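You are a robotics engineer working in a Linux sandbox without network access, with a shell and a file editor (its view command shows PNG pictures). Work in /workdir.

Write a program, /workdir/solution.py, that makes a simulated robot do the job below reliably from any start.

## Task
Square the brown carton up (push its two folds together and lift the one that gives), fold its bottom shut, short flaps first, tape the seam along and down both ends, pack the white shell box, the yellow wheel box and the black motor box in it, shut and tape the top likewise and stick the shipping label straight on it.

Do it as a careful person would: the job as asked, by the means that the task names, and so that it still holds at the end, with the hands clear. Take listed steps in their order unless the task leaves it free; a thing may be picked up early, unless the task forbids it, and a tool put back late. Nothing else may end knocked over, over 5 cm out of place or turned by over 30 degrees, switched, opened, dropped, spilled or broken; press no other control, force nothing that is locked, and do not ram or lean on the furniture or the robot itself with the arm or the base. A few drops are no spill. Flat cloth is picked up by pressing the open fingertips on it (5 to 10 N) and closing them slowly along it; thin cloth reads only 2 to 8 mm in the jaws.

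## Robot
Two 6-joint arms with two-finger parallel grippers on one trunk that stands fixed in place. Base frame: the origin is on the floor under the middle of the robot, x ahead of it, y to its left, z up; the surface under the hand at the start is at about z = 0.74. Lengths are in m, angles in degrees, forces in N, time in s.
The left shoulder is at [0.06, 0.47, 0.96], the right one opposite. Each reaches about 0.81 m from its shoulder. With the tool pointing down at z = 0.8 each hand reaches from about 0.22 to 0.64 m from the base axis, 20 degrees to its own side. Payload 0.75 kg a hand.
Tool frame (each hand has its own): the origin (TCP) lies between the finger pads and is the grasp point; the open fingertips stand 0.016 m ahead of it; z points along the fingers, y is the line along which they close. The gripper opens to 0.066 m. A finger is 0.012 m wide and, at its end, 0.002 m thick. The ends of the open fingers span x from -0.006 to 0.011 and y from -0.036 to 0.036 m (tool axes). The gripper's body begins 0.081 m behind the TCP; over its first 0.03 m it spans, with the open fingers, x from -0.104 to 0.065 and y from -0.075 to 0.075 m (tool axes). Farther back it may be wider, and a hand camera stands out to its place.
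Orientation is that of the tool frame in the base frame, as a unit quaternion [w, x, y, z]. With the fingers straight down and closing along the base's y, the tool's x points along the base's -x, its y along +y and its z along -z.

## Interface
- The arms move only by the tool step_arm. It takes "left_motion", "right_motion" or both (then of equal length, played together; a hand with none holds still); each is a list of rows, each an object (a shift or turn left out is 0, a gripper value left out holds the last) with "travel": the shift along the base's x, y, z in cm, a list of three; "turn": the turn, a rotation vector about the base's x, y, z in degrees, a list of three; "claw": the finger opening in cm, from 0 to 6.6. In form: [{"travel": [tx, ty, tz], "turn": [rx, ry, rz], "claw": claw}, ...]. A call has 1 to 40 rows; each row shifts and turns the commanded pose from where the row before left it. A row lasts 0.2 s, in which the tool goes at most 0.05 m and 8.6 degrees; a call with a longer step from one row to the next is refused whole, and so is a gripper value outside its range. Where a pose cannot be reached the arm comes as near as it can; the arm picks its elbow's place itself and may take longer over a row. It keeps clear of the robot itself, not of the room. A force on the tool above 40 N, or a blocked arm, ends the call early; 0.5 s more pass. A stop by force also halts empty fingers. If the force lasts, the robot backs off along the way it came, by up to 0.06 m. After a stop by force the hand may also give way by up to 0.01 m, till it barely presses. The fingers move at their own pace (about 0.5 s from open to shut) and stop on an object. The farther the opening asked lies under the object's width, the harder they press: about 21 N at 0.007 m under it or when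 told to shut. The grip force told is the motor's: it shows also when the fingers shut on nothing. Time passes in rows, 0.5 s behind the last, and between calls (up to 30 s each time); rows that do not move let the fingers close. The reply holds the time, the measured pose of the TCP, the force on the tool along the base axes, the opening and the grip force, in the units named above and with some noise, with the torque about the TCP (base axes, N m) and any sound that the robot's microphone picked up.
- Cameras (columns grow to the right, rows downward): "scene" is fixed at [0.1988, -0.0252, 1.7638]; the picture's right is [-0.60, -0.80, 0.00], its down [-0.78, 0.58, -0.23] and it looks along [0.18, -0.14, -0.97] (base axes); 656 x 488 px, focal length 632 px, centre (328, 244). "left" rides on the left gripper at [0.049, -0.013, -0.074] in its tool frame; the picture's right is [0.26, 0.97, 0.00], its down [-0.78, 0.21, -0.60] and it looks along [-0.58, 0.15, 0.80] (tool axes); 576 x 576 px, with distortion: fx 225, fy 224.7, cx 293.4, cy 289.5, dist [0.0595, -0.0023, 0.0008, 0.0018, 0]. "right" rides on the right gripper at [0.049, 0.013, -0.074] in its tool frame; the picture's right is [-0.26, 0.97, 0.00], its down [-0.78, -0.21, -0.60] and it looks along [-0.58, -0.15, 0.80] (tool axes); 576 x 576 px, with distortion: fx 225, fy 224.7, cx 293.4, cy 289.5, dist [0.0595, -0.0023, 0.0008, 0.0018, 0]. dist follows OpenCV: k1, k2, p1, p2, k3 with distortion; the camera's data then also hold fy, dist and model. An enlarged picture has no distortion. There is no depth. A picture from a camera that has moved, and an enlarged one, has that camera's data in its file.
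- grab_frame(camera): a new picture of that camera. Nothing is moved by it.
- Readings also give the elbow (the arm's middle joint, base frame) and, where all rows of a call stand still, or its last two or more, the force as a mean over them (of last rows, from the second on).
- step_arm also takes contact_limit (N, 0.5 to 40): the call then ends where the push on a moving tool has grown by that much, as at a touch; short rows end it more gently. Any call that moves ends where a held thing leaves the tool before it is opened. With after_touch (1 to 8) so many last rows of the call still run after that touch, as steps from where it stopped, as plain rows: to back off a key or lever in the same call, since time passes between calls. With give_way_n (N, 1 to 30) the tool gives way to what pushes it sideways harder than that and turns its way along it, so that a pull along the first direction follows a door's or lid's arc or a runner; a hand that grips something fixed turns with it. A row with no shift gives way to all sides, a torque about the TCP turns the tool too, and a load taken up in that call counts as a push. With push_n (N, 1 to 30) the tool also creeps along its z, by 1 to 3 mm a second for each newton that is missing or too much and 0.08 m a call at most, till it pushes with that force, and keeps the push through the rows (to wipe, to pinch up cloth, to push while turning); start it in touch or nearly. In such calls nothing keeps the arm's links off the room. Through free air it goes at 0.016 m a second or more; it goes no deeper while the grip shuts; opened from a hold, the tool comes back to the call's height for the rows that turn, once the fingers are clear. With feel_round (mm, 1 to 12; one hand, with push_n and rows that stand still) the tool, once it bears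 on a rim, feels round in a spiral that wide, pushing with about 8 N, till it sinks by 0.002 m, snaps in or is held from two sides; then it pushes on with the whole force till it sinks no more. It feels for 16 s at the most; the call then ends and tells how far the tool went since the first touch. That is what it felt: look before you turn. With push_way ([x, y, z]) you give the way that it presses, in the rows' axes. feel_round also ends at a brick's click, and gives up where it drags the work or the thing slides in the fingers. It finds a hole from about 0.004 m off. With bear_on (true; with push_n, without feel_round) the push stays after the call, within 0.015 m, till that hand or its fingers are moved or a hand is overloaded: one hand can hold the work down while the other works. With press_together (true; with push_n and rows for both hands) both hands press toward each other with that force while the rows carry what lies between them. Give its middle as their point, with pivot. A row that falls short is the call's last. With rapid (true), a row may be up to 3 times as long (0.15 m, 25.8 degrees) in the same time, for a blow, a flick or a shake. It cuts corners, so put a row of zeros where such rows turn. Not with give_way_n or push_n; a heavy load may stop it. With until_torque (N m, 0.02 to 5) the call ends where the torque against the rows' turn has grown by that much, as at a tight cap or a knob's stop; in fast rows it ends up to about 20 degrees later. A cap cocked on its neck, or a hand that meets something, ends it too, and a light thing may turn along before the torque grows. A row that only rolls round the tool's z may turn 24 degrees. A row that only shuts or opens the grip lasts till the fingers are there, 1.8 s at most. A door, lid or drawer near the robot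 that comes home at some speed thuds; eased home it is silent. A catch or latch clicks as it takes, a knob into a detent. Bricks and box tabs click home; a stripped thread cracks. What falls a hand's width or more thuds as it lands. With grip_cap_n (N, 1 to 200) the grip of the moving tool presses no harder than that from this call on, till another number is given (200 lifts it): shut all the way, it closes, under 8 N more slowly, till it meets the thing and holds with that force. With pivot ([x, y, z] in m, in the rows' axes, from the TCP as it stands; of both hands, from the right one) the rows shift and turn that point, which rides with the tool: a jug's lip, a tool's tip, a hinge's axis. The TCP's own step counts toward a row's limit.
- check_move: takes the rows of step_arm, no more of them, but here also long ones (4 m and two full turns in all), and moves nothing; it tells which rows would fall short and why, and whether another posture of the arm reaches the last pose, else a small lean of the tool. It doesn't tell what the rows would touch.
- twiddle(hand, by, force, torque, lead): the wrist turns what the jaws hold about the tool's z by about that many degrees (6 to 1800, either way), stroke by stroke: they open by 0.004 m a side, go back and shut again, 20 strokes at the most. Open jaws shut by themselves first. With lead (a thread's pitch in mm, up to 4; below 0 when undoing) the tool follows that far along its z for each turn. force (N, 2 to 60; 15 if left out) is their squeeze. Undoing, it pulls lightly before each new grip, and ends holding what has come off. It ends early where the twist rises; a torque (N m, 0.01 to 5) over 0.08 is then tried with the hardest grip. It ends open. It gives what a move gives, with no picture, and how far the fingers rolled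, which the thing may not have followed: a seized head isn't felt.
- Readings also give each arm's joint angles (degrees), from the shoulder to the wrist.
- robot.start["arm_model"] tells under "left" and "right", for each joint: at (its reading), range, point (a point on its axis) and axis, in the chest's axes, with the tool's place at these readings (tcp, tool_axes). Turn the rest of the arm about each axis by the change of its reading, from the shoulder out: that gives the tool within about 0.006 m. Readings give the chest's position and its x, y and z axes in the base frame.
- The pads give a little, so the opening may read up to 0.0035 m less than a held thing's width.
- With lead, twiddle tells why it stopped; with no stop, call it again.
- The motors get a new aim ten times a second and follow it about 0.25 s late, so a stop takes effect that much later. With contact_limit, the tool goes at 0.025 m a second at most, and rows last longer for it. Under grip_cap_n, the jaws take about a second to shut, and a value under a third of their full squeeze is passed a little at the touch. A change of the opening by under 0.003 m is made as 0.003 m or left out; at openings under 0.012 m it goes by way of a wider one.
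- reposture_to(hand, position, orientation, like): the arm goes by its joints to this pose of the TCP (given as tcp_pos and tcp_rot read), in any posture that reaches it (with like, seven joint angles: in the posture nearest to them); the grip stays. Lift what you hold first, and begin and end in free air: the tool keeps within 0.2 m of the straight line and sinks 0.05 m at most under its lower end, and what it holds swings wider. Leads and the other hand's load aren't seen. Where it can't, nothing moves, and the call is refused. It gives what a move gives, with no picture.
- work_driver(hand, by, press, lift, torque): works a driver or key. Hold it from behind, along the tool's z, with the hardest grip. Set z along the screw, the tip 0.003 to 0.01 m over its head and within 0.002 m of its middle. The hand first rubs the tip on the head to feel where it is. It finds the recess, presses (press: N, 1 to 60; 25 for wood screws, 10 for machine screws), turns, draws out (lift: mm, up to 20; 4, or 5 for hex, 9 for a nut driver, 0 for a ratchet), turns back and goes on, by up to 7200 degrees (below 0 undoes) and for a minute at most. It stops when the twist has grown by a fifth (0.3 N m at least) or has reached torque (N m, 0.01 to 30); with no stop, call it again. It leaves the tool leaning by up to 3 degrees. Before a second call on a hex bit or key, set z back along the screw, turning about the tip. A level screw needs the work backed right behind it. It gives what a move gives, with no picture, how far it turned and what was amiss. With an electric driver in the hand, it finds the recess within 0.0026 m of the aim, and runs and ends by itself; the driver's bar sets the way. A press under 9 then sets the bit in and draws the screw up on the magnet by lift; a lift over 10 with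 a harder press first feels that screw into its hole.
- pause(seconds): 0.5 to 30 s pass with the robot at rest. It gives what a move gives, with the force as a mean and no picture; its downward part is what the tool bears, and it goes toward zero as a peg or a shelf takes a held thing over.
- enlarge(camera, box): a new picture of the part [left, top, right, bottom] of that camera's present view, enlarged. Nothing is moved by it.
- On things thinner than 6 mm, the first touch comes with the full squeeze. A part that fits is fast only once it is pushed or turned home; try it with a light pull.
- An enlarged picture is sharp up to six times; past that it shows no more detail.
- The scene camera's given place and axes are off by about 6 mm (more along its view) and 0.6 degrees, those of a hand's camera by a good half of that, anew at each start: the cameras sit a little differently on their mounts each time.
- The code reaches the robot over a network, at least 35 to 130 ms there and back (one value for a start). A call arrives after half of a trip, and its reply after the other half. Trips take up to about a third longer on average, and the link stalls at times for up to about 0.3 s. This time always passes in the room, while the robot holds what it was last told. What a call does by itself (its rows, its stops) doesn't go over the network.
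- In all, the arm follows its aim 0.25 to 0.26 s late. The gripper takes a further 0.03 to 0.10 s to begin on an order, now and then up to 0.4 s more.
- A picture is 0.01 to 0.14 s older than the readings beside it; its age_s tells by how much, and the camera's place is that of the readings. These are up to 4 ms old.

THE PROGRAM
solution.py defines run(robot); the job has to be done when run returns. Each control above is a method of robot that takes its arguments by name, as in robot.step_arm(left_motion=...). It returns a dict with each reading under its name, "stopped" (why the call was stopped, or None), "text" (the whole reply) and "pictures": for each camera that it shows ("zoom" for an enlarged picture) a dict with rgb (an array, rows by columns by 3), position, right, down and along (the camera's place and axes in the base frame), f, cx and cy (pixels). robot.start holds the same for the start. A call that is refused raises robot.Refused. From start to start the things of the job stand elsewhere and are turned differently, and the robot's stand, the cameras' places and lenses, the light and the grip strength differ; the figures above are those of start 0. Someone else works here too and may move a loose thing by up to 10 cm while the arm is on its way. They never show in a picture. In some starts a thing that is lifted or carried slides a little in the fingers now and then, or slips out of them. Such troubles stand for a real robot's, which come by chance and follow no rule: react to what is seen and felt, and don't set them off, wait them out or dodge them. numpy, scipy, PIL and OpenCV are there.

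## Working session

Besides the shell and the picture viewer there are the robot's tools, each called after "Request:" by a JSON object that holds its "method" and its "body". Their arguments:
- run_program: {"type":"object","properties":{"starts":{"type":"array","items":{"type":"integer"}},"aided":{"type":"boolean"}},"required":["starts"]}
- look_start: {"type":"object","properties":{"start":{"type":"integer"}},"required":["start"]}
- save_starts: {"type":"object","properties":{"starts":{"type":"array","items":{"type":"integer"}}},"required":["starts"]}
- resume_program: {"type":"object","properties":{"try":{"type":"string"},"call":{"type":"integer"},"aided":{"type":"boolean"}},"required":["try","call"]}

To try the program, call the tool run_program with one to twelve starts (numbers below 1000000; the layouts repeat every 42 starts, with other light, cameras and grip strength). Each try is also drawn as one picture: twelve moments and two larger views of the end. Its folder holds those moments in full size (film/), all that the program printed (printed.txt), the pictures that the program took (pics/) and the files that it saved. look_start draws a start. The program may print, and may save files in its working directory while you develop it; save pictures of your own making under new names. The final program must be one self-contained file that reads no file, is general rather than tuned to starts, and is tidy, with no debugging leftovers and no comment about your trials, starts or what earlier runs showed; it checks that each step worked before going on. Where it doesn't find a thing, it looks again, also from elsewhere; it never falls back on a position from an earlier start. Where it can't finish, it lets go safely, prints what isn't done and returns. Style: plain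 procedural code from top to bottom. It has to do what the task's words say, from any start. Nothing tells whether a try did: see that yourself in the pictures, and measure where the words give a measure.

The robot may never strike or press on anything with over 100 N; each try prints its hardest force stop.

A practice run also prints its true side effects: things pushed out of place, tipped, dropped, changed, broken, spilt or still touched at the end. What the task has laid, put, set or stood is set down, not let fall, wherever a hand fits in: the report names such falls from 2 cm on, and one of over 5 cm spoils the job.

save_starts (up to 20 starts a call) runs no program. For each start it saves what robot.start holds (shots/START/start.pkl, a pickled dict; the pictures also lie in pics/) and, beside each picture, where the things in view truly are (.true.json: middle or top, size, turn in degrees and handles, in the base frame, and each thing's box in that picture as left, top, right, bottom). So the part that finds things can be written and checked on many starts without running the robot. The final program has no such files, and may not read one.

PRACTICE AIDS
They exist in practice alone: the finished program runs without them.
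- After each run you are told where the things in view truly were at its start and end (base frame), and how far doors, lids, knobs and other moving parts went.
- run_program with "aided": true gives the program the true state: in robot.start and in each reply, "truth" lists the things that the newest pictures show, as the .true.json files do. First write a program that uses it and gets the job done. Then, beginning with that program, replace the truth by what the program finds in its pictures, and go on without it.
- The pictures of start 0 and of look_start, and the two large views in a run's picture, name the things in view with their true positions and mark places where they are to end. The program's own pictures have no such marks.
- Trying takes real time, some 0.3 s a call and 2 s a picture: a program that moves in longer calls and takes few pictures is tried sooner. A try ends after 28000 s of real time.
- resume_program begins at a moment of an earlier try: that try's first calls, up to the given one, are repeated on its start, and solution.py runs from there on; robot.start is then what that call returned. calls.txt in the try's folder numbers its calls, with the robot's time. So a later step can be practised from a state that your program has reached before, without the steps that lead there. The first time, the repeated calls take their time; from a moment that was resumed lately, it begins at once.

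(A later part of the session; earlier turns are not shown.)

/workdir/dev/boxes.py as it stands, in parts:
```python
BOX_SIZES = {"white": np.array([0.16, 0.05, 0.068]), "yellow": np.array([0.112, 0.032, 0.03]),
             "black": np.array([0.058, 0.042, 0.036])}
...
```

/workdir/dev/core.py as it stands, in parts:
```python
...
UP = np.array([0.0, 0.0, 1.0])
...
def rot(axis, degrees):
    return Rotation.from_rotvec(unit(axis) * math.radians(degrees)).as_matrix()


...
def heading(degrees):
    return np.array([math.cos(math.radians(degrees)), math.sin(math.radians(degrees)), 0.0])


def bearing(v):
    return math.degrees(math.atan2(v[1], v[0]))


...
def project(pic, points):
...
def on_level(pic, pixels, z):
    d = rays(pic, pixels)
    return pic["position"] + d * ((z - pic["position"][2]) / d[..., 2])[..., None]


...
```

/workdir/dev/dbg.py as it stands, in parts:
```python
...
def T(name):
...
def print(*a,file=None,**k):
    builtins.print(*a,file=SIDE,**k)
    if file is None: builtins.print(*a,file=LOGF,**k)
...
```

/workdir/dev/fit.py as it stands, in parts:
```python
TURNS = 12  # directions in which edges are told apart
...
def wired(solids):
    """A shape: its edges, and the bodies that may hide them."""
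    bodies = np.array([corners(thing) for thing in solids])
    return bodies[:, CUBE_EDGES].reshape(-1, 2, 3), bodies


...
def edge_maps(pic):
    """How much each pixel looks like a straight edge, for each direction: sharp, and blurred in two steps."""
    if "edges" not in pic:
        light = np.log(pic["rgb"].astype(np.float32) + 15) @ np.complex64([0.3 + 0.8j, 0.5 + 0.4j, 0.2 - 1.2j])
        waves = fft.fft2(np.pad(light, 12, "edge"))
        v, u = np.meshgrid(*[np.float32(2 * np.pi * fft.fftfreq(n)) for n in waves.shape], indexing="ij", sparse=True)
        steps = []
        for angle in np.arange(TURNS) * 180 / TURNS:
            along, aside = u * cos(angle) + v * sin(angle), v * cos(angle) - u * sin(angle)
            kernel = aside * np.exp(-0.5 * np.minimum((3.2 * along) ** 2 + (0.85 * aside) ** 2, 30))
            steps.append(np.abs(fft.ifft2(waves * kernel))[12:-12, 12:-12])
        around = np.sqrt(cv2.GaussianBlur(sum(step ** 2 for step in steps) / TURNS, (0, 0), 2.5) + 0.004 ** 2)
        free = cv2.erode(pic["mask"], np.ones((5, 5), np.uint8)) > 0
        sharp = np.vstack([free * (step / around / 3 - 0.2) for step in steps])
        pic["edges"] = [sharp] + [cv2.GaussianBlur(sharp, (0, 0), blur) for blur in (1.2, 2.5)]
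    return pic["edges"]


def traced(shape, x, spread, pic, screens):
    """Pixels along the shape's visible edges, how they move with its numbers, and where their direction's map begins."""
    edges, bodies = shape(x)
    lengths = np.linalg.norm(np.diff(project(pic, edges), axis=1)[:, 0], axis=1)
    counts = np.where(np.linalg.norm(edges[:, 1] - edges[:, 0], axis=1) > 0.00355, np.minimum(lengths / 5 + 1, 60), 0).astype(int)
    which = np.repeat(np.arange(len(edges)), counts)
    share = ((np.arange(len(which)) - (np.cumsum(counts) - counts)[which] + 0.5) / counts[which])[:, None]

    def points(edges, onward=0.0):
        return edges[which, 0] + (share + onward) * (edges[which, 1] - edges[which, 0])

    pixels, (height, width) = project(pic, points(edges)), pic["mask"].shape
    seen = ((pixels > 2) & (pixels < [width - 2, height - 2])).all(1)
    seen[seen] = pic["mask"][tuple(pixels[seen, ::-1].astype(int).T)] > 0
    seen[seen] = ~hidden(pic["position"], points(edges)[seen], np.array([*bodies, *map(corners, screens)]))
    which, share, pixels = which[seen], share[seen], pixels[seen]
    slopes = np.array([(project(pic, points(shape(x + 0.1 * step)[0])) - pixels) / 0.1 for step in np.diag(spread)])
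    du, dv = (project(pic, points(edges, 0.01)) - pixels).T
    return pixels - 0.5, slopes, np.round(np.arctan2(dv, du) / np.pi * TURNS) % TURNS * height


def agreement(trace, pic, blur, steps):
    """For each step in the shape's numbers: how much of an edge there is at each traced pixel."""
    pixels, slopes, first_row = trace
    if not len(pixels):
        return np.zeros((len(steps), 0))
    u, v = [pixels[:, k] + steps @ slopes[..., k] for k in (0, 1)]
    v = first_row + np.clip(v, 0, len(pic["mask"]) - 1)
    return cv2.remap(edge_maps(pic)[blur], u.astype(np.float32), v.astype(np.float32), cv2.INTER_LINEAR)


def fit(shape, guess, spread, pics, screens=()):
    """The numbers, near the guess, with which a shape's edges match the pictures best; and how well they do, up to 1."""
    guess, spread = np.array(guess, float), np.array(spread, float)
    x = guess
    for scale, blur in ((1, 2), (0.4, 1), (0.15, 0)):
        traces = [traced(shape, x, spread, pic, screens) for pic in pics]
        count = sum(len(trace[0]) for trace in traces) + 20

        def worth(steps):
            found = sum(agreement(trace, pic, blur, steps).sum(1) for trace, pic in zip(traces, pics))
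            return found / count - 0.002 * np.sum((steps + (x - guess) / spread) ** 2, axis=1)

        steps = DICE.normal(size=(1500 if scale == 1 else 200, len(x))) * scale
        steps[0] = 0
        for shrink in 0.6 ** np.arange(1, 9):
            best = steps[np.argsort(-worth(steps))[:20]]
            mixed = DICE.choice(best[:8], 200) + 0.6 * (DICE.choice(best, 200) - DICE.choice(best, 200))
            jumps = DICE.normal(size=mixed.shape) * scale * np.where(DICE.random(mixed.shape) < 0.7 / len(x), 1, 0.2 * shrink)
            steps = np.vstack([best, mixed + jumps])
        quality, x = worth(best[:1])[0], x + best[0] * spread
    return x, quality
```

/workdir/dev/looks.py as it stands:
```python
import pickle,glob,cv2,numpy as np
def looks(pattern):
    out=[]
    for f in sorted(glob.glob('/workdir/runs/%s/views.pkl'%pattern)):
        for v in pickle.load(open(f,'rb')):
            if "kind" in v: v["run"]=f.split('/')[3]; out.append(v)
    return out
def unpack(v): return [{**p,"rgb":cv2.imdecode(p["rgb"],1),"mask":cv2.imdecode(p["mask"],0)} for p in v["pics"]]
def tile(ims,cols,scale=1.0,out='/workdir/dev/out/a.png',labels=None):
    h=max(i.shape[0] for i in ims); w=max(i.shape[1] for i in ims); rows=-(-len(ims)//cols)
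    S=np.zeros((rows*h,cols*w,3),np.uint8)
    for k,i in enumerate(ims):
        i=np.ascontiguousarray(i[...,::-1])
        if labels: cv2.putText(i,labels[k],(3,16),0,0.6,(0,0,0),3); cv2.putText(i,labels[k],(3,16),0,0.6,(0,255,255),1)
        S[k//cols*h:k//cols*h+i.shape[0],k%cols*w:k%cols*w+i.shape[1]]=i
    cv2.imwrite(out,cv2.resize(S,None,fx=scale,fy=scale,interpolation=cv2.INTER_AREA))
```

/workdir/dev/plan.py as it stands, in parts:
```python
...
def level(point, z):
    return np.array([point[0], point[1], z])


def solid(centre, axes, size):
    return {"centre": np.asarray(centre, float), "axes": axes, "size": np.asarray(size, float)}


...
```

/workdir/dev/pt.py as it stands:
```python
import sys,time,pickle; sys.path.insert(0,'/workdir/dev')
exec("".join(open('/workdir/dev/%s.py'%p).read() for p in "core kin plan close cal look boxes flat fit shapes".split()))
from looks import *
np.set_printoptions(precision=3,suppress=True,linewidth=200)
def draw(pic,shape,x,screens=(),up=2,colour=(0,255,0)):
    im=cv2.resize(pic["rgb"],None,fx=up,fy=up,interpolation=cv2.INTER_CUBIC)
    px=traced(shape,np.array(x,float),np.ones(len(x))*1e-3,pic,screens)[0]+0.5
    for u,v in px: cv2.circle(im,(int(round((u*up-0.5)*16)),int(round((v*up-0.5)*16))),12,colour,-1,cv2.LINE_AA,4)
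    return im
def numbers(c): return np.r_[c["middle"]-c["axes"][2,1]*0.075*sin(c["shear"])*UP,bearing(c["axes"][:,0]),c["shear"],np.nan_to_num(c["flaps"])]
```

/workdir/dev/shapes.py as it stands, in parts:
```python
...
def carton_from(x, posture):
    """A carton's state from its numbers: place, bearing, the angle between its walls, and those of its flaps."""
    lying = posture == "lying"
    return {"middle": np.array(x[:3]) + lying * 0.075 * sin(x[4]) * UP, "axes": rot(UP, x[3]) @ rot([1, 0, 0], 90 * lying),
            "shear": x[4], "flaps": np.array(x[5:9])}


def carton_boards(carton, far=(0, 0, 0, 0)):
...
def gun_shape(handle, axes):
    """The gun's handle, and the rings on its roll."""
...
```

View /workdir/dev/out/a.png

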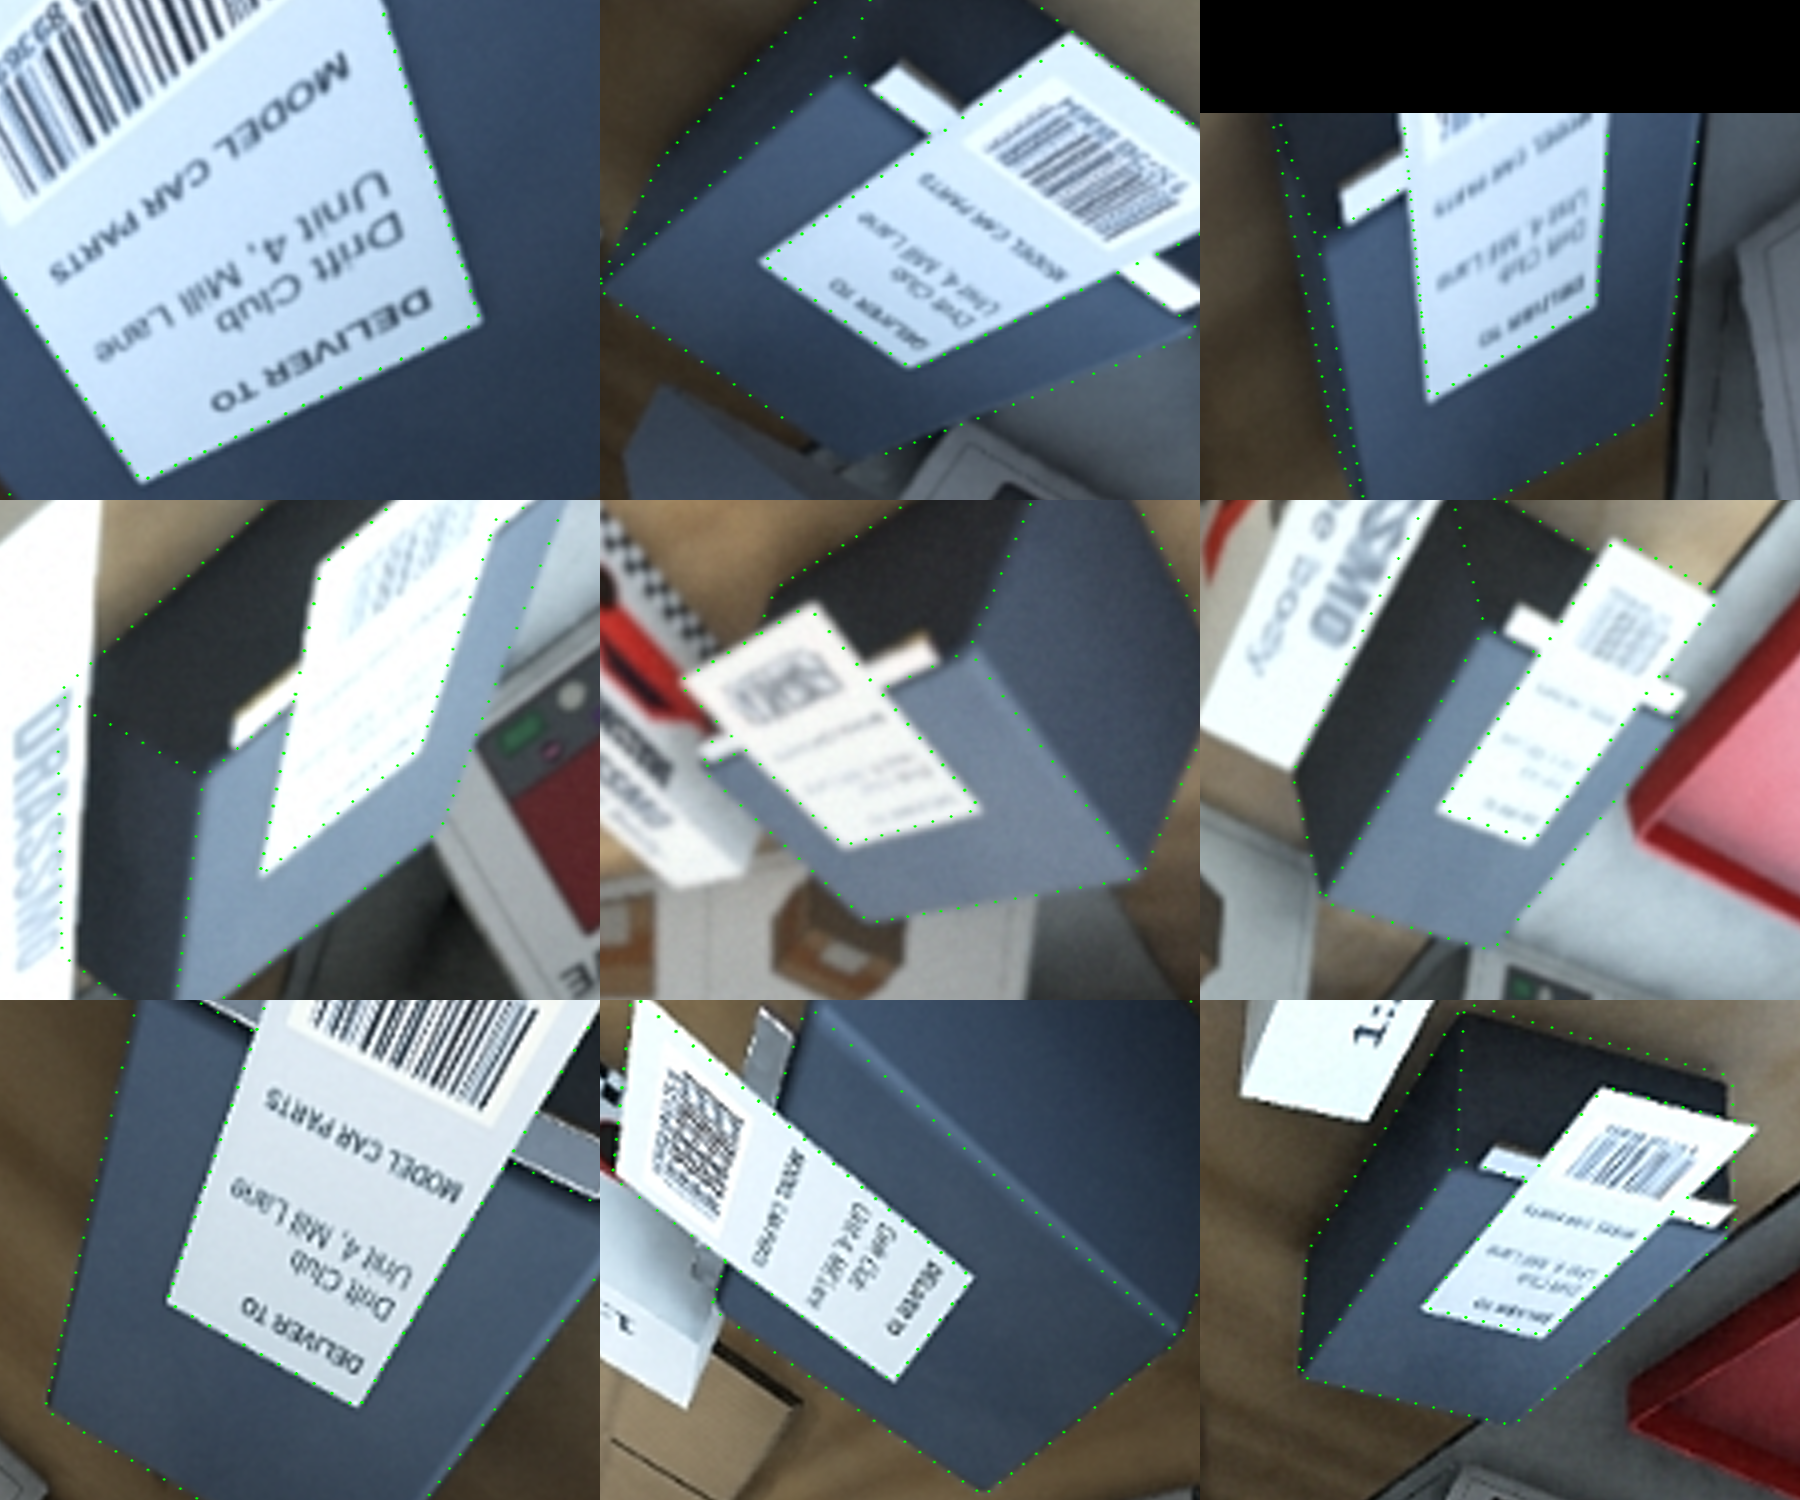

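```bash
cd /workdir; python3 - <<'E'
s=open('dev/fit.py').read()
s=s.replace('''        sharp = np.vstack([free * (step / around / 3 - 0.2) for step in steps])
''','''        sharp = np.vstack([np.uint8(np.where(free, np.minimum(85 * step / around, 255), PLAIN)) for step in steps])
''').replace('''DICE =''','''PLAIN = 51  # of 255: what a place without an edge scores on the whole
DICE =''').replace('''    return cv2.remap(edge_maps(pic)[blur], u.astype(np.float32), v.astype(np.float32), cv2.INTER_LINEAR)
''','''    found = cv2.remap(edge_maps(pic)[blur], np.float32(u), np.float32(v), cv2.INTER_LINEAR, borderValue=PLAIN)
    return (found.sum(1, dtype=float) - PLAIN * len(pixels)) / 255
''').replace("return np.zeros((len(steps), 0))","return np.zeros(len(steps))").replace("blur, steps).sum(1)","blur, steps)")
s=s.replace("how much of an edge there is at each traced pixel","how much of an edge there is at the traced pixels in all")
s=s.replace("pic, screens)","pic)").replace(", screens=()","").replace("np.array([*bodies, *map(corners, screens)])","bodies")
s=s.replace("u, v = [pixels[:, k] + steps @ slopes[..., k] for k in (0, 1)]","u, v = [np.float32(pixels[:, k]) + np.float32(steps) @ np.float32(slopes[..., k]) for k in (0, 1)]")
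s=s.replace("v = first_row + np.clip","v = np.float32(first_row) + np.clip").replace("np.float32(u), np.float32(v)","u, v")
s+='''

def match(shape, x, pics, blur=0):
    """How much of an edge the pictures show along a shape's visible edges, and at how many pixels it was looked for."""
    traces = [traced(shape, x, [], pic) for pic in pics]
    return sum(agreement(trace, pic, blur, np.zeros((1, 0)))[0] for trace, pic in zip(traces, pics)), sum(len(t[0]) for t in traces)


def plan_view(pics, centre, span):
    """The pictures laid over each other, as seen from far above; what lies at the centre's height is sharp."""
    size = np.round(np.array(span) / 0.001).astype(int)
    plan = {"position": centre + 100 * UP, "right": heading(0), "down": heading(-90), "along": -UP, "f": 100 / 0.002,
            "cx": size[0] / 2, "cy": size[1] / 2}
    points = on_level(plan, np.stack(np.meshgrid(*map(np.arange, size)), -1) + 0.5, centre[2])
    total, weights = 0, 0.001
    for pic in pics:
        pixels, offset = np.float32(project(pic, points) - 0.5), pic["position"] - points
        free = cv2.erode(cv2.remap(pic["mask"], pixels, None, cv2.INTER_NEAREST), np.ones((9, 9), np.uint8))
        weight = cv2.blur(free, (9, 9)) * np.sqrt(pic["f"]) * np.maximum(offset[..., 2], 0) ** 2 / np.linalg.norm(offset, axis=-1) ** 3
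        total, weights = total + weight[..., None] * cv2.remap(pic["rgb"], pixels, None, cv2.INTER_LINEAR), weights + weight
    return {**plan, "rgb": total / weights[..., None], "mask": np.uint8(weights > 500)}


def candidates(shape, centre, span, yaws, pics):
    """The likeliest places and bearings of a shape within this span of the centre."""
    points = shape([*centre, 0])[0].reshape(-1, 3)
    margin = np.linalg.norm((points - centre)[:, :2], axis=1).max()
    plan = plan_view(pics, level(centre, points[:, 2].max() - 0.002), np.add(span, margin))
    steps = np.array(list(itertools.product(*[np.arange(-half, half, 0.004) for half in span])))
    traces = [traced(lambda xy: shape([*xy, centre[2], yaw]), centre[:2], [1, 1], plan) for yaw in yaws]
    scores = np.array([agreement(trace, plan, 1, steps) / (len(trace[0]) + 1) for trace in traces])
    best, found = scores.max(0), []
    for _ in range(4):
        k = best.argmax()
        found.append([*(centre[:2] + steps[k]), centre[2], yaws[scores[:, k].argmax()]])
        best[np.linalg.norm(steps - steps[k], axis=1) < 0.015] = -1
    return found
'''
s=s.replace('''    slopes = np.array([(project(pic, points(shape(x + 0.1 * step)[0])) - pixels) / 0.1 for step in np.diag(spread)])
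''','''    slopes = np.zeros((len(spread), *pixels.shape))
    for k, step in enumerate(np.diag(spread)):
        slopes[k] = (project(pic, points(shape(x + 0.1 * step)[0])) - pixels) / 0.1
''')
open('dev/fit.py','w').write(s)
s=open('dev/pt.py').read().replace("pic,screens)[0]","pic)[0]").replace("screens=(),",""); open('dev/pt.py','w').write(s)
E
cat >> dev/shapes.py <<'E'


def solids_of(name, x):
    """The room that a thing takes up, by parts."""
    origin, axes = np.array(x[:3]), rot(UP, x[3])
    parts = {"feeder": {"label": ((0, 0, 0), (0.09, 0.06, 0.0002)), "feeder": ((0.0425, 0, -0.0385), (0.108, 0.118, 0.073))},
             "gun": {"handle": ((0.005, 0, 0), (0.13, 0.024, 0.03)), "roll": ((0.1295, 0.0265, 0), (0.1, 0.1, 0.058))}}
    return {part: solid(origin + axes @ offset, axes, size)
            for part, (offset, size) in parts.get(name, {name: ((0, 0, 0), BOX_SIZES.get(name))}).items()}


def shape_of(name):
    """A thing's shape, from its place and bearing."""
    if name == "gun":
        return lambda x: gun_shape(np.array(x[:3]), rot(UP, x[3]))
    if name == "flat":
        return lambda x: wired(carton_boards(carton_from([*x, 2, 0, 0, 0, 0], "lying")))
    return lambda x: wired(solids_of(name, x).values())
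E
cat > /tmp/t10.py <<'E'
exec(open('/workdir/dev/pt.py').read())
AREAS={"feeder":((0.48,0.17,0.815),(0.2,0.25),range(-45,46,4)),"white":((0.41,0.13,0.774),(0.25,0.3),range(-90,90,4)),"yellow":((0.41,0.13,0.755),(0.25,0.3),range(-90,90,5)),
"black":((0.41,0.13,0.758),(0.25,0.3),range(-90,90,6)),"flat":((0.39,-0.2,0.7435),(0.18,0.2),range(-126,-44,2)),"gun":((0.36,-0.52,0.769),(0.16,0.22),range(-30,46,4))}
L=[v for v in looks('*') if v['kind']=='survey' and len(v['pics'])>5][1:]
for v in L[int(sys.argv[1])::2]:
    P=unpack(v); pics=P[:18]+P[20:]; T=v['true']; out=[]; t0=time.time()
    for name,(c,span,yaws) in AREAS.items():
        shape=shape_of(name); res=[]
        for g in candidates(shape,np.array(c),span,yaws,pics):
            best=sorted(pics,key=lambda p:-len(traced(shape,g,[],p)[0]))[:5]
            res.append(fit(shape,g,[.004,.004,.002,2],best))
        t={"feeder":lambda:T["label"]["centre"],"flat":lambda:T["carton"]["middle"],"gun":lambda:T["handle"]["centre"]}.get(name,lambda:T[name]["centre"])()
        out.append(name[:2]+" "+" ".join("%s%.2f"%("*" if np.linalg.norm((x[:3]-t)[:2])<0.02 else "",q) for x,q in res))
    print(v['run'][9:],"|".join(out),"%.0fs"%(time.time()-t0))
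E
(python3 /tmp/t10.py 0 > /tmp/o1 &  python3 /tmp/t10.py 1 > /tmp/o2; wait); cat /tmp/o1 /tmp/o2
```

```text
Traceback (most recent call last):
  File "/tmp/t10.py", line 12, in <module>
    t={"feeder":lambda:T["label"]["centre"],"flat":lambda:T["carton"]["middle"],"gun":lambda:T["handle"]["centre"]}.get(name,lambda:T[name]["centre"])()
  File "/tmp/t10.py", line 12, in <lambda>
    t={"feeder":lambda:T["label"]["centre"],"flat":lambda:T["carton"]["middle"],"gun":lambda:T["handle"]["centre"]}.get(name,lambda:T[name]["centre"])()
                                                                                             ~^^^^^^^^^^
KeyError: 'handle'
Traceback (most recent call last):
  File "/tmp/t10.py", line 12, in <module>
    t={"feeder":lambda:T["label"]["centre"],"flat":lambda:T["carton"]["middle"],"gun":lambda:T["handle"]["centre"]}.get(name,lambda:T[name]["centre"])()
  File "/tmp/t10.py", line 12, in <lambda>
    t={"feeder":lambda:T["label"]["centre"],"flat":lambda:T["carton"]["middle"],"gun":lambda:T["handle"]["centre"]}.get(name,lambda:T[name]["centre"])()
                                                                                             ~^^^^^^^^^^
KeyError: 'handle'
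```

```bash
cd /workdir; sed -i 's/lambda:T\["handle"\]\["centre"\]/lambda:T["gun"]["centre"]+T["gun"]["axes"]@[-0.094,-0.018,0]/' /tmp/t10.py; (python3 /tmp/t10.py 0 > /tmp/o1 &  python3 /tmp/t10.py 1 > /tmp/o2; wait); cat /tmp/o1 /tmp/o2
```

```text
0 fe *0.57 0.19 0.12 0.09|wh *0.41 0.10 0.09 0.11|ye *0.38 0.21 0.19 0.20|bl *0.45 0.25 0.15 0.10|fl *0.41 0.30 0.28 *0.36|gu *0.49 0.42 0.40 0.38 30s
19 fe *0.57 0.13 0.13 0.11|wh *0.44 0.03 0.15 0.16|ye 0.14 *0.42 0.25 0.27|bl *0.38 0.14 0.23 0.27|fl *0.40 *0.36 0.25 0.25|gu *0.46 0.38 0.37 *0.38 30s
32 fe *0.51 0.22 0.21 0.22|wh 0.18 *0.48 0.18 0.18|ye *0.51 *0.34 0.11 0.20|bl *0.44 0.15 0.09 0.10|fl *0.46 0.31 *0.43 0.24|gu *0.44 *0.55 0.42 0.45 26s
10 fe *0.49 0.11 0.22 0.08|wh *0.42 0.16 0.18 0.21|ye *0.47 *0.43 0.29 0.22|bl *0.40 0.24 0.12 0.11|fl *0.37 0.22 0.24 0.20|gu *0.42 *0.37 0.31 0.31 23s
33 fe *0.57 0.13 0.27 *0.32|wh *0.45 0.12 0.13 0.12|ye *0.47 *0.30 0.23 0.25|bl 0.20 *0.45 0.22 0.15|fl *0.41 *0.39 0.30 *0.41|gu *0.49 0.39 *0.44 0.37 17s
16 fe *0.50 0.13 0.13 0.18|wh 0.17 0.17 *0.43 0.15|ye *0.39 0.20 0.20 0.20|bl *0.45 0.25 0.09 0.11|fl *0.33 0.23 0.25 *0.29|gu *0.43 0.37 0.37 0.36 29s
28 fe *0.52 0.27 0.12 0.28|wh *0.47 0.13 0.06 0.14|ye *0.49 0.06 0.28 0.25|bl 0.25 *0.42 0.11 0.09|fl *0.41 *0.38 0.24 0.21|gu *0.58 0.47 0.47 0.47 30s
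5 fe *0.51 0.12 *0.26 0.11|wh *0.50 0.13 0.13 0.11|ye *0.48 *0.43 0.26 0.13|bl *0.50 0.10 0.17 0.09|fl *0.46 *0.44 0.28 *0.27|gu *0.43 *0.46 0.42 0.41 26s
29 fe *0.47 0.18 0.09 *0.42|wh 0.11 0.12 *0.45 0.10|ye *0.44 0.13 0.11 0.18|bl *0.34 0.22 0.13 0.12|fl *0.44 0.25 *0.40 0.22|gu *0.46 *0.35 *0.35 0.35 25s
```

```bash
cd /workdir; python3 - <<'E'
s=open('dev/fit.py').read()
a=s.index('    traces = [traced(lambda xy'); b=s.index('    best, found = scores.max')
s=s[:a]+'''    scores = []
    for yaw in yaws:
        pixels, slopes, rows = traced(lambda xy: shape([*xy, centre[2], yaw]), centre[:2], [1, 1], plan)
        lengthwise = rows == round(-yaw / 180 * TURNS) % TURNS * len(plan["mask"])
        means = [agreement((pixels[part], slopes[:, part], rows[part]), plan, 1, steps) / (part.sum() + 1) for part in (lengthwise, ~lengthwise)]
        scores.append(np.minimum(*means) + 0.25 * sum(means))
    scores = np.array(scores)
'''+s[b:]
s=s.replace("for _ in range(4):\n        k = best","for _ in range(5):\n        k = best")
open('dev/fit.py','w').write(s)
E
(python3 /tmp/t10.py 0 > /tmp/o1 &  python3 /tmp/t10.py 1 > /tmp/o2; wait); cat /tmp/o1 /tmp/o2 | sed 's/0\././g'
```

```text
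0 fe *.57 .19 .21 .09 .13|wh *.41 .12 .10 .19 .13|ye *.38 .17 .19 .09 .09|bl *.45 .10 .19 .15 .07|fl *.41 .25 .23 .16 .25|gu *.49 .40 .39 .42 *.46 29s
19 fe *.57 .11 .11 .06 .20|wh *.44 .03 .17 .11 .07|ye *.41 .16 *.39 .18 .14|bl *.38 *.33 .18 .10 .20|fl *.40 .26 .24 .19 .17|gu *.46 .38 *.39 .37 *.43 30s
32 fe *.51 .17 .21 .22 .11|wh *.47 .10 .20 .07 .19|ye *.51 .20 .15 .12 .11|bl *.44 .06 *.27 .12 .15|fl *.46 .25 .27 .24 .14|gu *.55 *.44 *.43 .45 .45 28s
10 fe *.48 .19 .03 .10 .05|wh *.42 .15 .11 .14 .12|ye *.47 .09 .26 .13 .13|bl *.40 .18 .13 .24 .24|fl *.37 .22 .21 .16 .15|gu *.42 .31 *.37 .31 .29 29s
33 fe *.57 .27 .13 .12 .08|wh *.45 .16 .19 .14 .18|ye *.47 .22 .16 .12 .24|bl .19 *.45 .09 .15 .10|fl *.41 .27 .23 .19 .10|gu *.49 .39 *.44 *.45 *.44 19s
16 fe *.50 .18 .09 .11 .12|wh *.43 .19 .18 .19 .06|ye *.39 .16 .12 .17 .14|bl *.45 .16 .10 .11 .11|fl *.33 .21 .20 .24 .16|gu *.43 *.37 .37 .37 .32 30s
28 fe *.52 .27 .18 .22 .16|wh *.47 .23 .13 *.40 .11|ye *.49 .11 .20 .09 *.38|bl *.42 .16 .09 .07 .10|fl *.41 .28 .26 .20 .20|gu *.58 .47 *.54 .47 *.53 30s
5 fe *.51 .23 .11 .10 .08|wh *.50 .11 .17 .09 .13|ye *.48 .25 .12 .20 .13|bl *.50 .07 .17 .09 .15|fl *.46 .26 .25 .15 .19|gu *.51 *.46 .42 .41 .41 30s
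29 fe *.47 .18 .11 .17 .11|wh *.45 .11 .17 .12 .19|ye *.44 .18 .29 .15 *.40|bl *.34 .16 .22 .11 .12|fl *.44 .27 .22 .25 .16|gu *.47 *.35 *.35 .35 *.44 29s
```

```bash
cd /workdir; ls; wc -l dev/*.py; cat dev/b.sh dev/mk.sh; cat dev/core.py
```

```text
dev
dev_old1
pics
runs
shots
solution.py
start0
    89 dev/boxes.py
   139 dev/cal.py
    22 dev/calt.py
    95 dev/close.py
   298 dev/core.py
   187 dev/dbg.py
    16 dev/drv.py
    71 dev/dry.py
   143 dev/fit.py
   156 dev/flat.py
    31 dev/flip.py
    56 dev/geo.py
    21 dev/gundbg.py
    23 dev/ident.py
     9 dev/ik.py
   170 dev/job.py
    58 dev/kin.py
    44 dev/label.py
    21 dev/logs.py
    38 dev/look.py
    16 dev/looks.py
    54 dev/pack.py
    95 dev/plan.py
    10 dev/pt.py
    11 dev/rd.py
    52 dev/shapes.py
    15 dev/sheet.py
    81 dev/stubs.py
     4 dev/t.py
   142 dev/tape.py
    30 dev/tools.py
     1 dev/x.py
    19 dev/x_close.py
    41 dev/x_tape.py
  2258 total
#!/bin/bash
cd /workdir; bash dev/mk.sh core kin plan close cal look boxes flat tape flip pack label job dbg gundbg stubs x
#!/bin/bash
# usage: mk.sh parts...   -> solution.py
cd /workdir; out=solution.py; : > $out
for p in "$@"; do cat dev/$p.py >> $out; echo >> $out; done
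python3 -c "import ast;ast.parse(open('/workdir/solution.py').read())"
import itertools
import math
import numpy as np
import cv2
from scipy import fft
from scipy.spatial.transform import Rotation

HANDS = ("left", "right")
UP = np.array([0.0, 0.0, 1.0])
S = {}  # the robot, its last readings and the poses that it was last told


def unit(v):
    v = np.asarray(v, float)
    return v / np.linalg.norm(v)


def rot(axis, degrees):
    return Rotation.from_rotvec(unit(axis) * math.radians(degrees)).as_matrix()


def rotvec(R):
    return np.degrees(Rotation.from_matrix(R).as_rotvec())


def from_rotvec(v):
    return Rotation.from_rotvec(np.radians(v)).as_matrix()


def tool_axes(z, y):
    """Tool orientation with the fingers along z, closing along y as nearly as may be."""
    z = unit(z)
    y = unit(np.asarray(y, float) - z * np.dot(y, z))
    return np.column_stack([np.cross(y, z), y, z])


def heading(degrees):
    return np.array([math.cos(math.radians(degrees)), math.sin(math.radians(degrees)), 0.0])


def bearing(v):
    return math.degrees(math.atan2(v[1], v[0]))


def slant(toward, tilt, roll=0.0):
    """Tool orientation that points down, tilted toward a bearing; unrolled, the fingers close level."""
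    return rot(UP, toward) @ rot([0, 1, 0], 180 - tilt) @ rot(UP, roll)


DOWN = tool_axes([0, 0, -1], [0, 1, 0])


def note(reply):
    if "left_tcp_pos" in reply:
        S["last"] = reply
    if "truth" in reply:
        S["truth"] = reply["truth"]
    return reply


def read_pose(hand):
    w, x, y, z = S["last"][hand + "_tcp_rot"]
    return np.array(S["last"][hand + "_tcp_pos"]), Rotation.from_quat([x, y, z, w]).as_matrix()


def pose(hand):
    """The true pose of a tool: the reading, corrected for the errors of the joints' zeros."""
    (p, R), (q, Q) = arm_pose(hand, joints(hand)), arm_pose(hand, joints(hand) + S["errors"][hand][6:])
    position, axes = read_pose(hand)
    return q + Q @ R.T @ (position - p), Q @ R.T @ axes


def force(hand):
    return np.array(S["last"][hand + "_ft_force"])


def opening(hand):
    return S["last"][hand + "_opening"]


def joints(hand):
    return np.delete(S["last"][hand + "_joint angles"], 2)


def begin(robot):
    S.clear()
    S["robot"] = robot
    note(robot.start)
    S["errors"] = {"left": np.zeros(12), "right": np.zeros(12), "scene": np.zeros(6)}
    S["aim"] = {h: pose(h) for h in HANDS}
    S["told"] = {h: read_pose(h) for h in HANDS}
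    S["rub"] = {h: np.zeros(6) for h in HANDS}
    S["trim"] = {h: np.zeros(3) for h in HANDS}
    S["bent"] = {h: None for h in HANDS}


def between(start, end, share):
    return start[0] + (end[0] - start[0]) * share, from_rotvec(rotvec(end[1] @ start[1].T) * share) @ start[1]


def flipped(hand):
    """Whether the wrist is bent upward."""
    return joints(hand)[4] < 0


def command_for(hand, p, R, flip=None):
    """The pose to ask for, so that the arm gets to the wanted one in spite of its friction and sag."""
    p = within_reach(hand, p + S["trim"][hand], R, 0.598)
    q = solve_arm(hand, p, R, flipped(hand) if flip is None else flip)
    if q is None:
        return p, R
    if S["bent"][hand] is not None:
        step = (q - S["bent"][hand] + 180) % 360 - 180
        S["rub"][hand] = np.clip(S["rub"][hand] + step / 0.1, -1, 1)
    S["bent"][hand] = q
    upper, fore = math.cos(math.radians(90 - UPPER_BEND - q[1])), math.cos(math.radians(90 - q[1] - q[2]))
    ahead = R[:, 2] @ heading(q[0] if hand == "right" else -q[0])
    sag = np.array([0, 1.2 * upper + 0.85 * fore + 0.2 * ahead, 0.35 * fore, 0, 0.1 * ahead, 0])
    return arm_pose(hand, q - S["errors"][hand][6:] + FRICTION * S["rub"][hand] - sag)


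def follow(ways, speed=0.16, spin=36.0, claw=None, **options):
    """Leads the hands through lists of poses (with an opening, if it is to change); tells why it ended early."""
    hands = list(ways)
    told = {h: [S["told"][h]] for h in hands}
    widths = {h: {0: claw[h]} if h in (claw or {}) else {} for h in hands}
    at = {h: S["aim"][h] for h in hands}
    for places in zip(*ways.values()):
        ends = {h: (np.asarray(place[0], float), place[1]) for h, place in zip(hands, places)}
        widths = {h: {**widths[h], len(told[h]) - 1: place[2]} if len(place) > 2 else widths[h]
                  for h, place in zip(hands, places)}
        n = max(steps(at[h], ends[h], 0.2 * speed, 0.2 * spin) for h in hands)
        for i in range(1, n + 1):
            goal = {h: command_for(h, *between(at[h], ends[h], i / n)) for h in hands}
            parts = max(steps(told[h][-1], goal[h], 0.049, 8.5) for h in hands)
            for h in hands:
                told[h] += [between(told[h][-1], goal[h], j / parts) for j in range(1, parts + 1)]
        at = ends
    rows = {h: [{"travel": [float(v) for v in (q - p) * 100], "turn": [float(v) for v in rotvec(Q @ R.T)]}
                for (p, R), (q, Q) in zip(told[h], told[h][1:])] for h in hands}
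    for h in hands:
        for k, width in widths[h].items():
            rows[h][k]["claw"] = float(width) * 100
    for first in range(0, len(rows[hands[0]]), 40):
        reply = note(S["robot"].step_arm(**{h + "_motion": rows[h][first:first + 40] for h in hands}, **options))
        if reply["stopped"] or "out of reach" in reply["text"]:
            for h in HANDS if reply["stopped"] else hands:
                S["aim"][h], S["told"][h] = pose(h), read_pose(h)
                S["trim"][h] = np.zeros(3)
            return reply["stopped"] or "out of reach"
    for h in hands:
        S["aim"][h], S["told"][h] = at[h], told[h][-1]
    return None


def steps(start, end, length, angle):
    return max(1, math.ceil(np.linalg.norm(end[0] - start[0]) / length - 1e-6),
               math.ceil(np.linalg.norm(rotvec(end[1] @ start[1].T)) / angle - 1e-6))


def go(hand, p=None, R=None, claw=None, **options):
    p = S["aim"][hand][0] if p is None else p
    R = S["aim"][hand][1] if R is None else R
    return follow({hand: [(p, R)]}, claw=None if claw is None else {hand: claw}, **options)


def shift(hand, by, **options):
    return go(hand, S["aim"][hand][0] + np.asarray(by, float), **options)


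def grip(hand, width, **options):
    note(S["robot"].step_arm(**{hand + "_motion": [{"claw": width * 100}, {}, {}, {}]}, **options))
    return opening(hand)


def raw_view(camera, box=None):
    """A new picture, or an enlarged part of one, with the camera's place as it is told."""
    if box is None:
        pic = note(S["robot"].grab_frame(camera=camera))["pictures"][camera]
    else:
        pic = note(S["robot"].enlarge(camera=camera, box=[int(v) for v in box]))["pictures"]["zoom"]
    pic = {key: np.array(value) if isinstance(value, list) else value for key, value in pic.items()}
    return {"camera": camera, "pic": pic, "joints": None if camera == "scene" else joints(camera)}


def corrected(view):
    position, turn = camera_error(view, S["errors"])
    return {**view["pic"], "position": position, **{k: turn @ view["pic"][k] for k in ("right", "down", "along")}}


def picture(camera, box=None):
    return corrected(raw_view(camera, box))


def project(pic, points):
    d = np.asarray(points, float) - pic["position"]
    depth = np.maximum(d @ pic["along"], 1e-3)
    x, y = d @ pic["right"] / depth, d @ pic["down"] / depth
    if "dist" in pic:
        k1, k2, p1, p2, k3 = pic["dist"]
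        r2 = np.minimum(x * x + y * y, 8.0)
        s = 1 + r2 * (k1 + r2 * (k2 + r2 * k3))
        x, y = (x * s + 2 * p1 * x * y + p2 * (r2 + 2 * x * x), y * s + p1 * (r2 + 2 * y * y) + 2 * p2 * x * y)
    return np.stack([pic["cx"] + pic["f"] * x, pic["cy"] + pic.get("fy", pic["f"]) * y], -1)


def rays(pic, pixels):
    pixels = np.asarray(pixels, float)
    u = (pixels[..., 0] - pic["cx"]) / pic["f"]
    v = (pixels[..., 1] - pic["cy"]) / pic.get("fy", pic["f"])
    x, y = u, v
    if "dist" in pic:
        k1, k2, p1, p2, k3 = pic["dist"]
        for _ in range(12):
            r2 = x * x + y * y
            s = 1 + r2 * (k1 + r2 * (k2 + r2 * k3))
            x, y = ((u - 2 * p1 * x * y - p2 * (r2 + 2 * x * x)) / s, (v - p1 * (r2 + 2 * y * y) - 2 * p2 * x * y) / s)
    return x[..., None] * pic["right"] + y[..., None] * pic["down"] + pic["along"]


def on_level(pic, pixels, z):
    d = rays(pic, pixels)
    return pic["position"] + d * ((z - pic["position"][2]) / d[..., 2])[..., None]


def miss(hand):
    """How far the hand stands from where it is wanted."""
    return pose(hand)[0] - S["aim"][hand][0]


def settle(*hands, tolerance=0.0015, tries=2):
    """In free air: trims the commands till the hands really stand where they are wanted."""
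    for _ in range(tries):
        off = [h for h in hands if np.linalg.norm(miss(h)) > tolerance]
        for h in off:
            S["trim"][h] = np.clip(S["trim"][h] - 0.9 * miss(h), -0.025, 0.025)
        if not off or follow({h: [S["aim"][h]] for h in off}):
            return


def reach(hand, p, R=None, **options):
    stopped = go(hand, p, R, **options)
    if not stopped:
        settle(hand)
    return stopped


def claws(**widths):
    rows = {h + "_motion": [{"claw": w * 100}, {}, {}] for h, w in widths.items()}
    note(S["robot"].step_arm(**rows))


def swing_way(hand, start, end, parts=8):
    """A straight way between two poses on which the wrist turns the way round that its joints allow."""
    q0, q1 = [solve_arm(hand, within_reach(hand, p, R, 0.6), R) for p, R in (start, end)]
    way = [(start[0] + (end[0] - start[0]) * s, arm_pose(hand, q0 + (q1 - q0) * s)[1]) for s in np.arange(1, parts) / parts]
    return [(within_reach(hand, p, R), R) for p, R in way] + [end]


def swing(goals, **options):
    """Takes the hands through free air to these poses."""
    claw = {h: goal[2] for h, goal in goals.items() if len(goal) > 2}
    stopped = follow({h: swing_way(h, S["aim"][h], goal[:2]) for h, goal in goals.items()}, claw=claw, **options)
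    if not stopped:
        settle(*goals)
    return stopped


def lead(ways, gain=0.8, **options):
    """Like follow, against a load: after each pose the commands are trimmed by what the hands fell short."""
    for places in zip(*ways.values()):
        stopped = follow({h: [place] for h, place in zip(ways, places)}, **options)
        if stopped:
            return stopped
        for h in ways:
            S["trim"][h] = np.clip(S["trim"][h] - gain * miss(h), -0.035, 0.035)
    return None


def untrim(*hands):
    for h in hands:
        S["trim"][h] = np.zeros(3)


def reposture(hand, p, R, flip=False):
    """Moves an arm by its joints, also to the other side of the wrist's dead centre."""
    untrim(hand)
    told = command_for(hand, np.asarray(p, float), R, flip)
    x, y, z, w = Rotation.from_matrix(told[1]).as_quat()
    like = np.insert(solve_arm(hand, *told, flip), 2, 0.0)
    reply = note(S["robot"].reposture_to(hand=hand, position=[float(v) for v in told[0]],
                                         orientation=[float(v) for v in (w, x, y, z)], like=[float(v) for v in like]))
    S["aim"][hand], S["told"][hand] = (np.asarray(p, float), R), told
    return reply["stopped"]


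def pause(seconds):
    note(S["robot"].pause(seconds=seconds))
```

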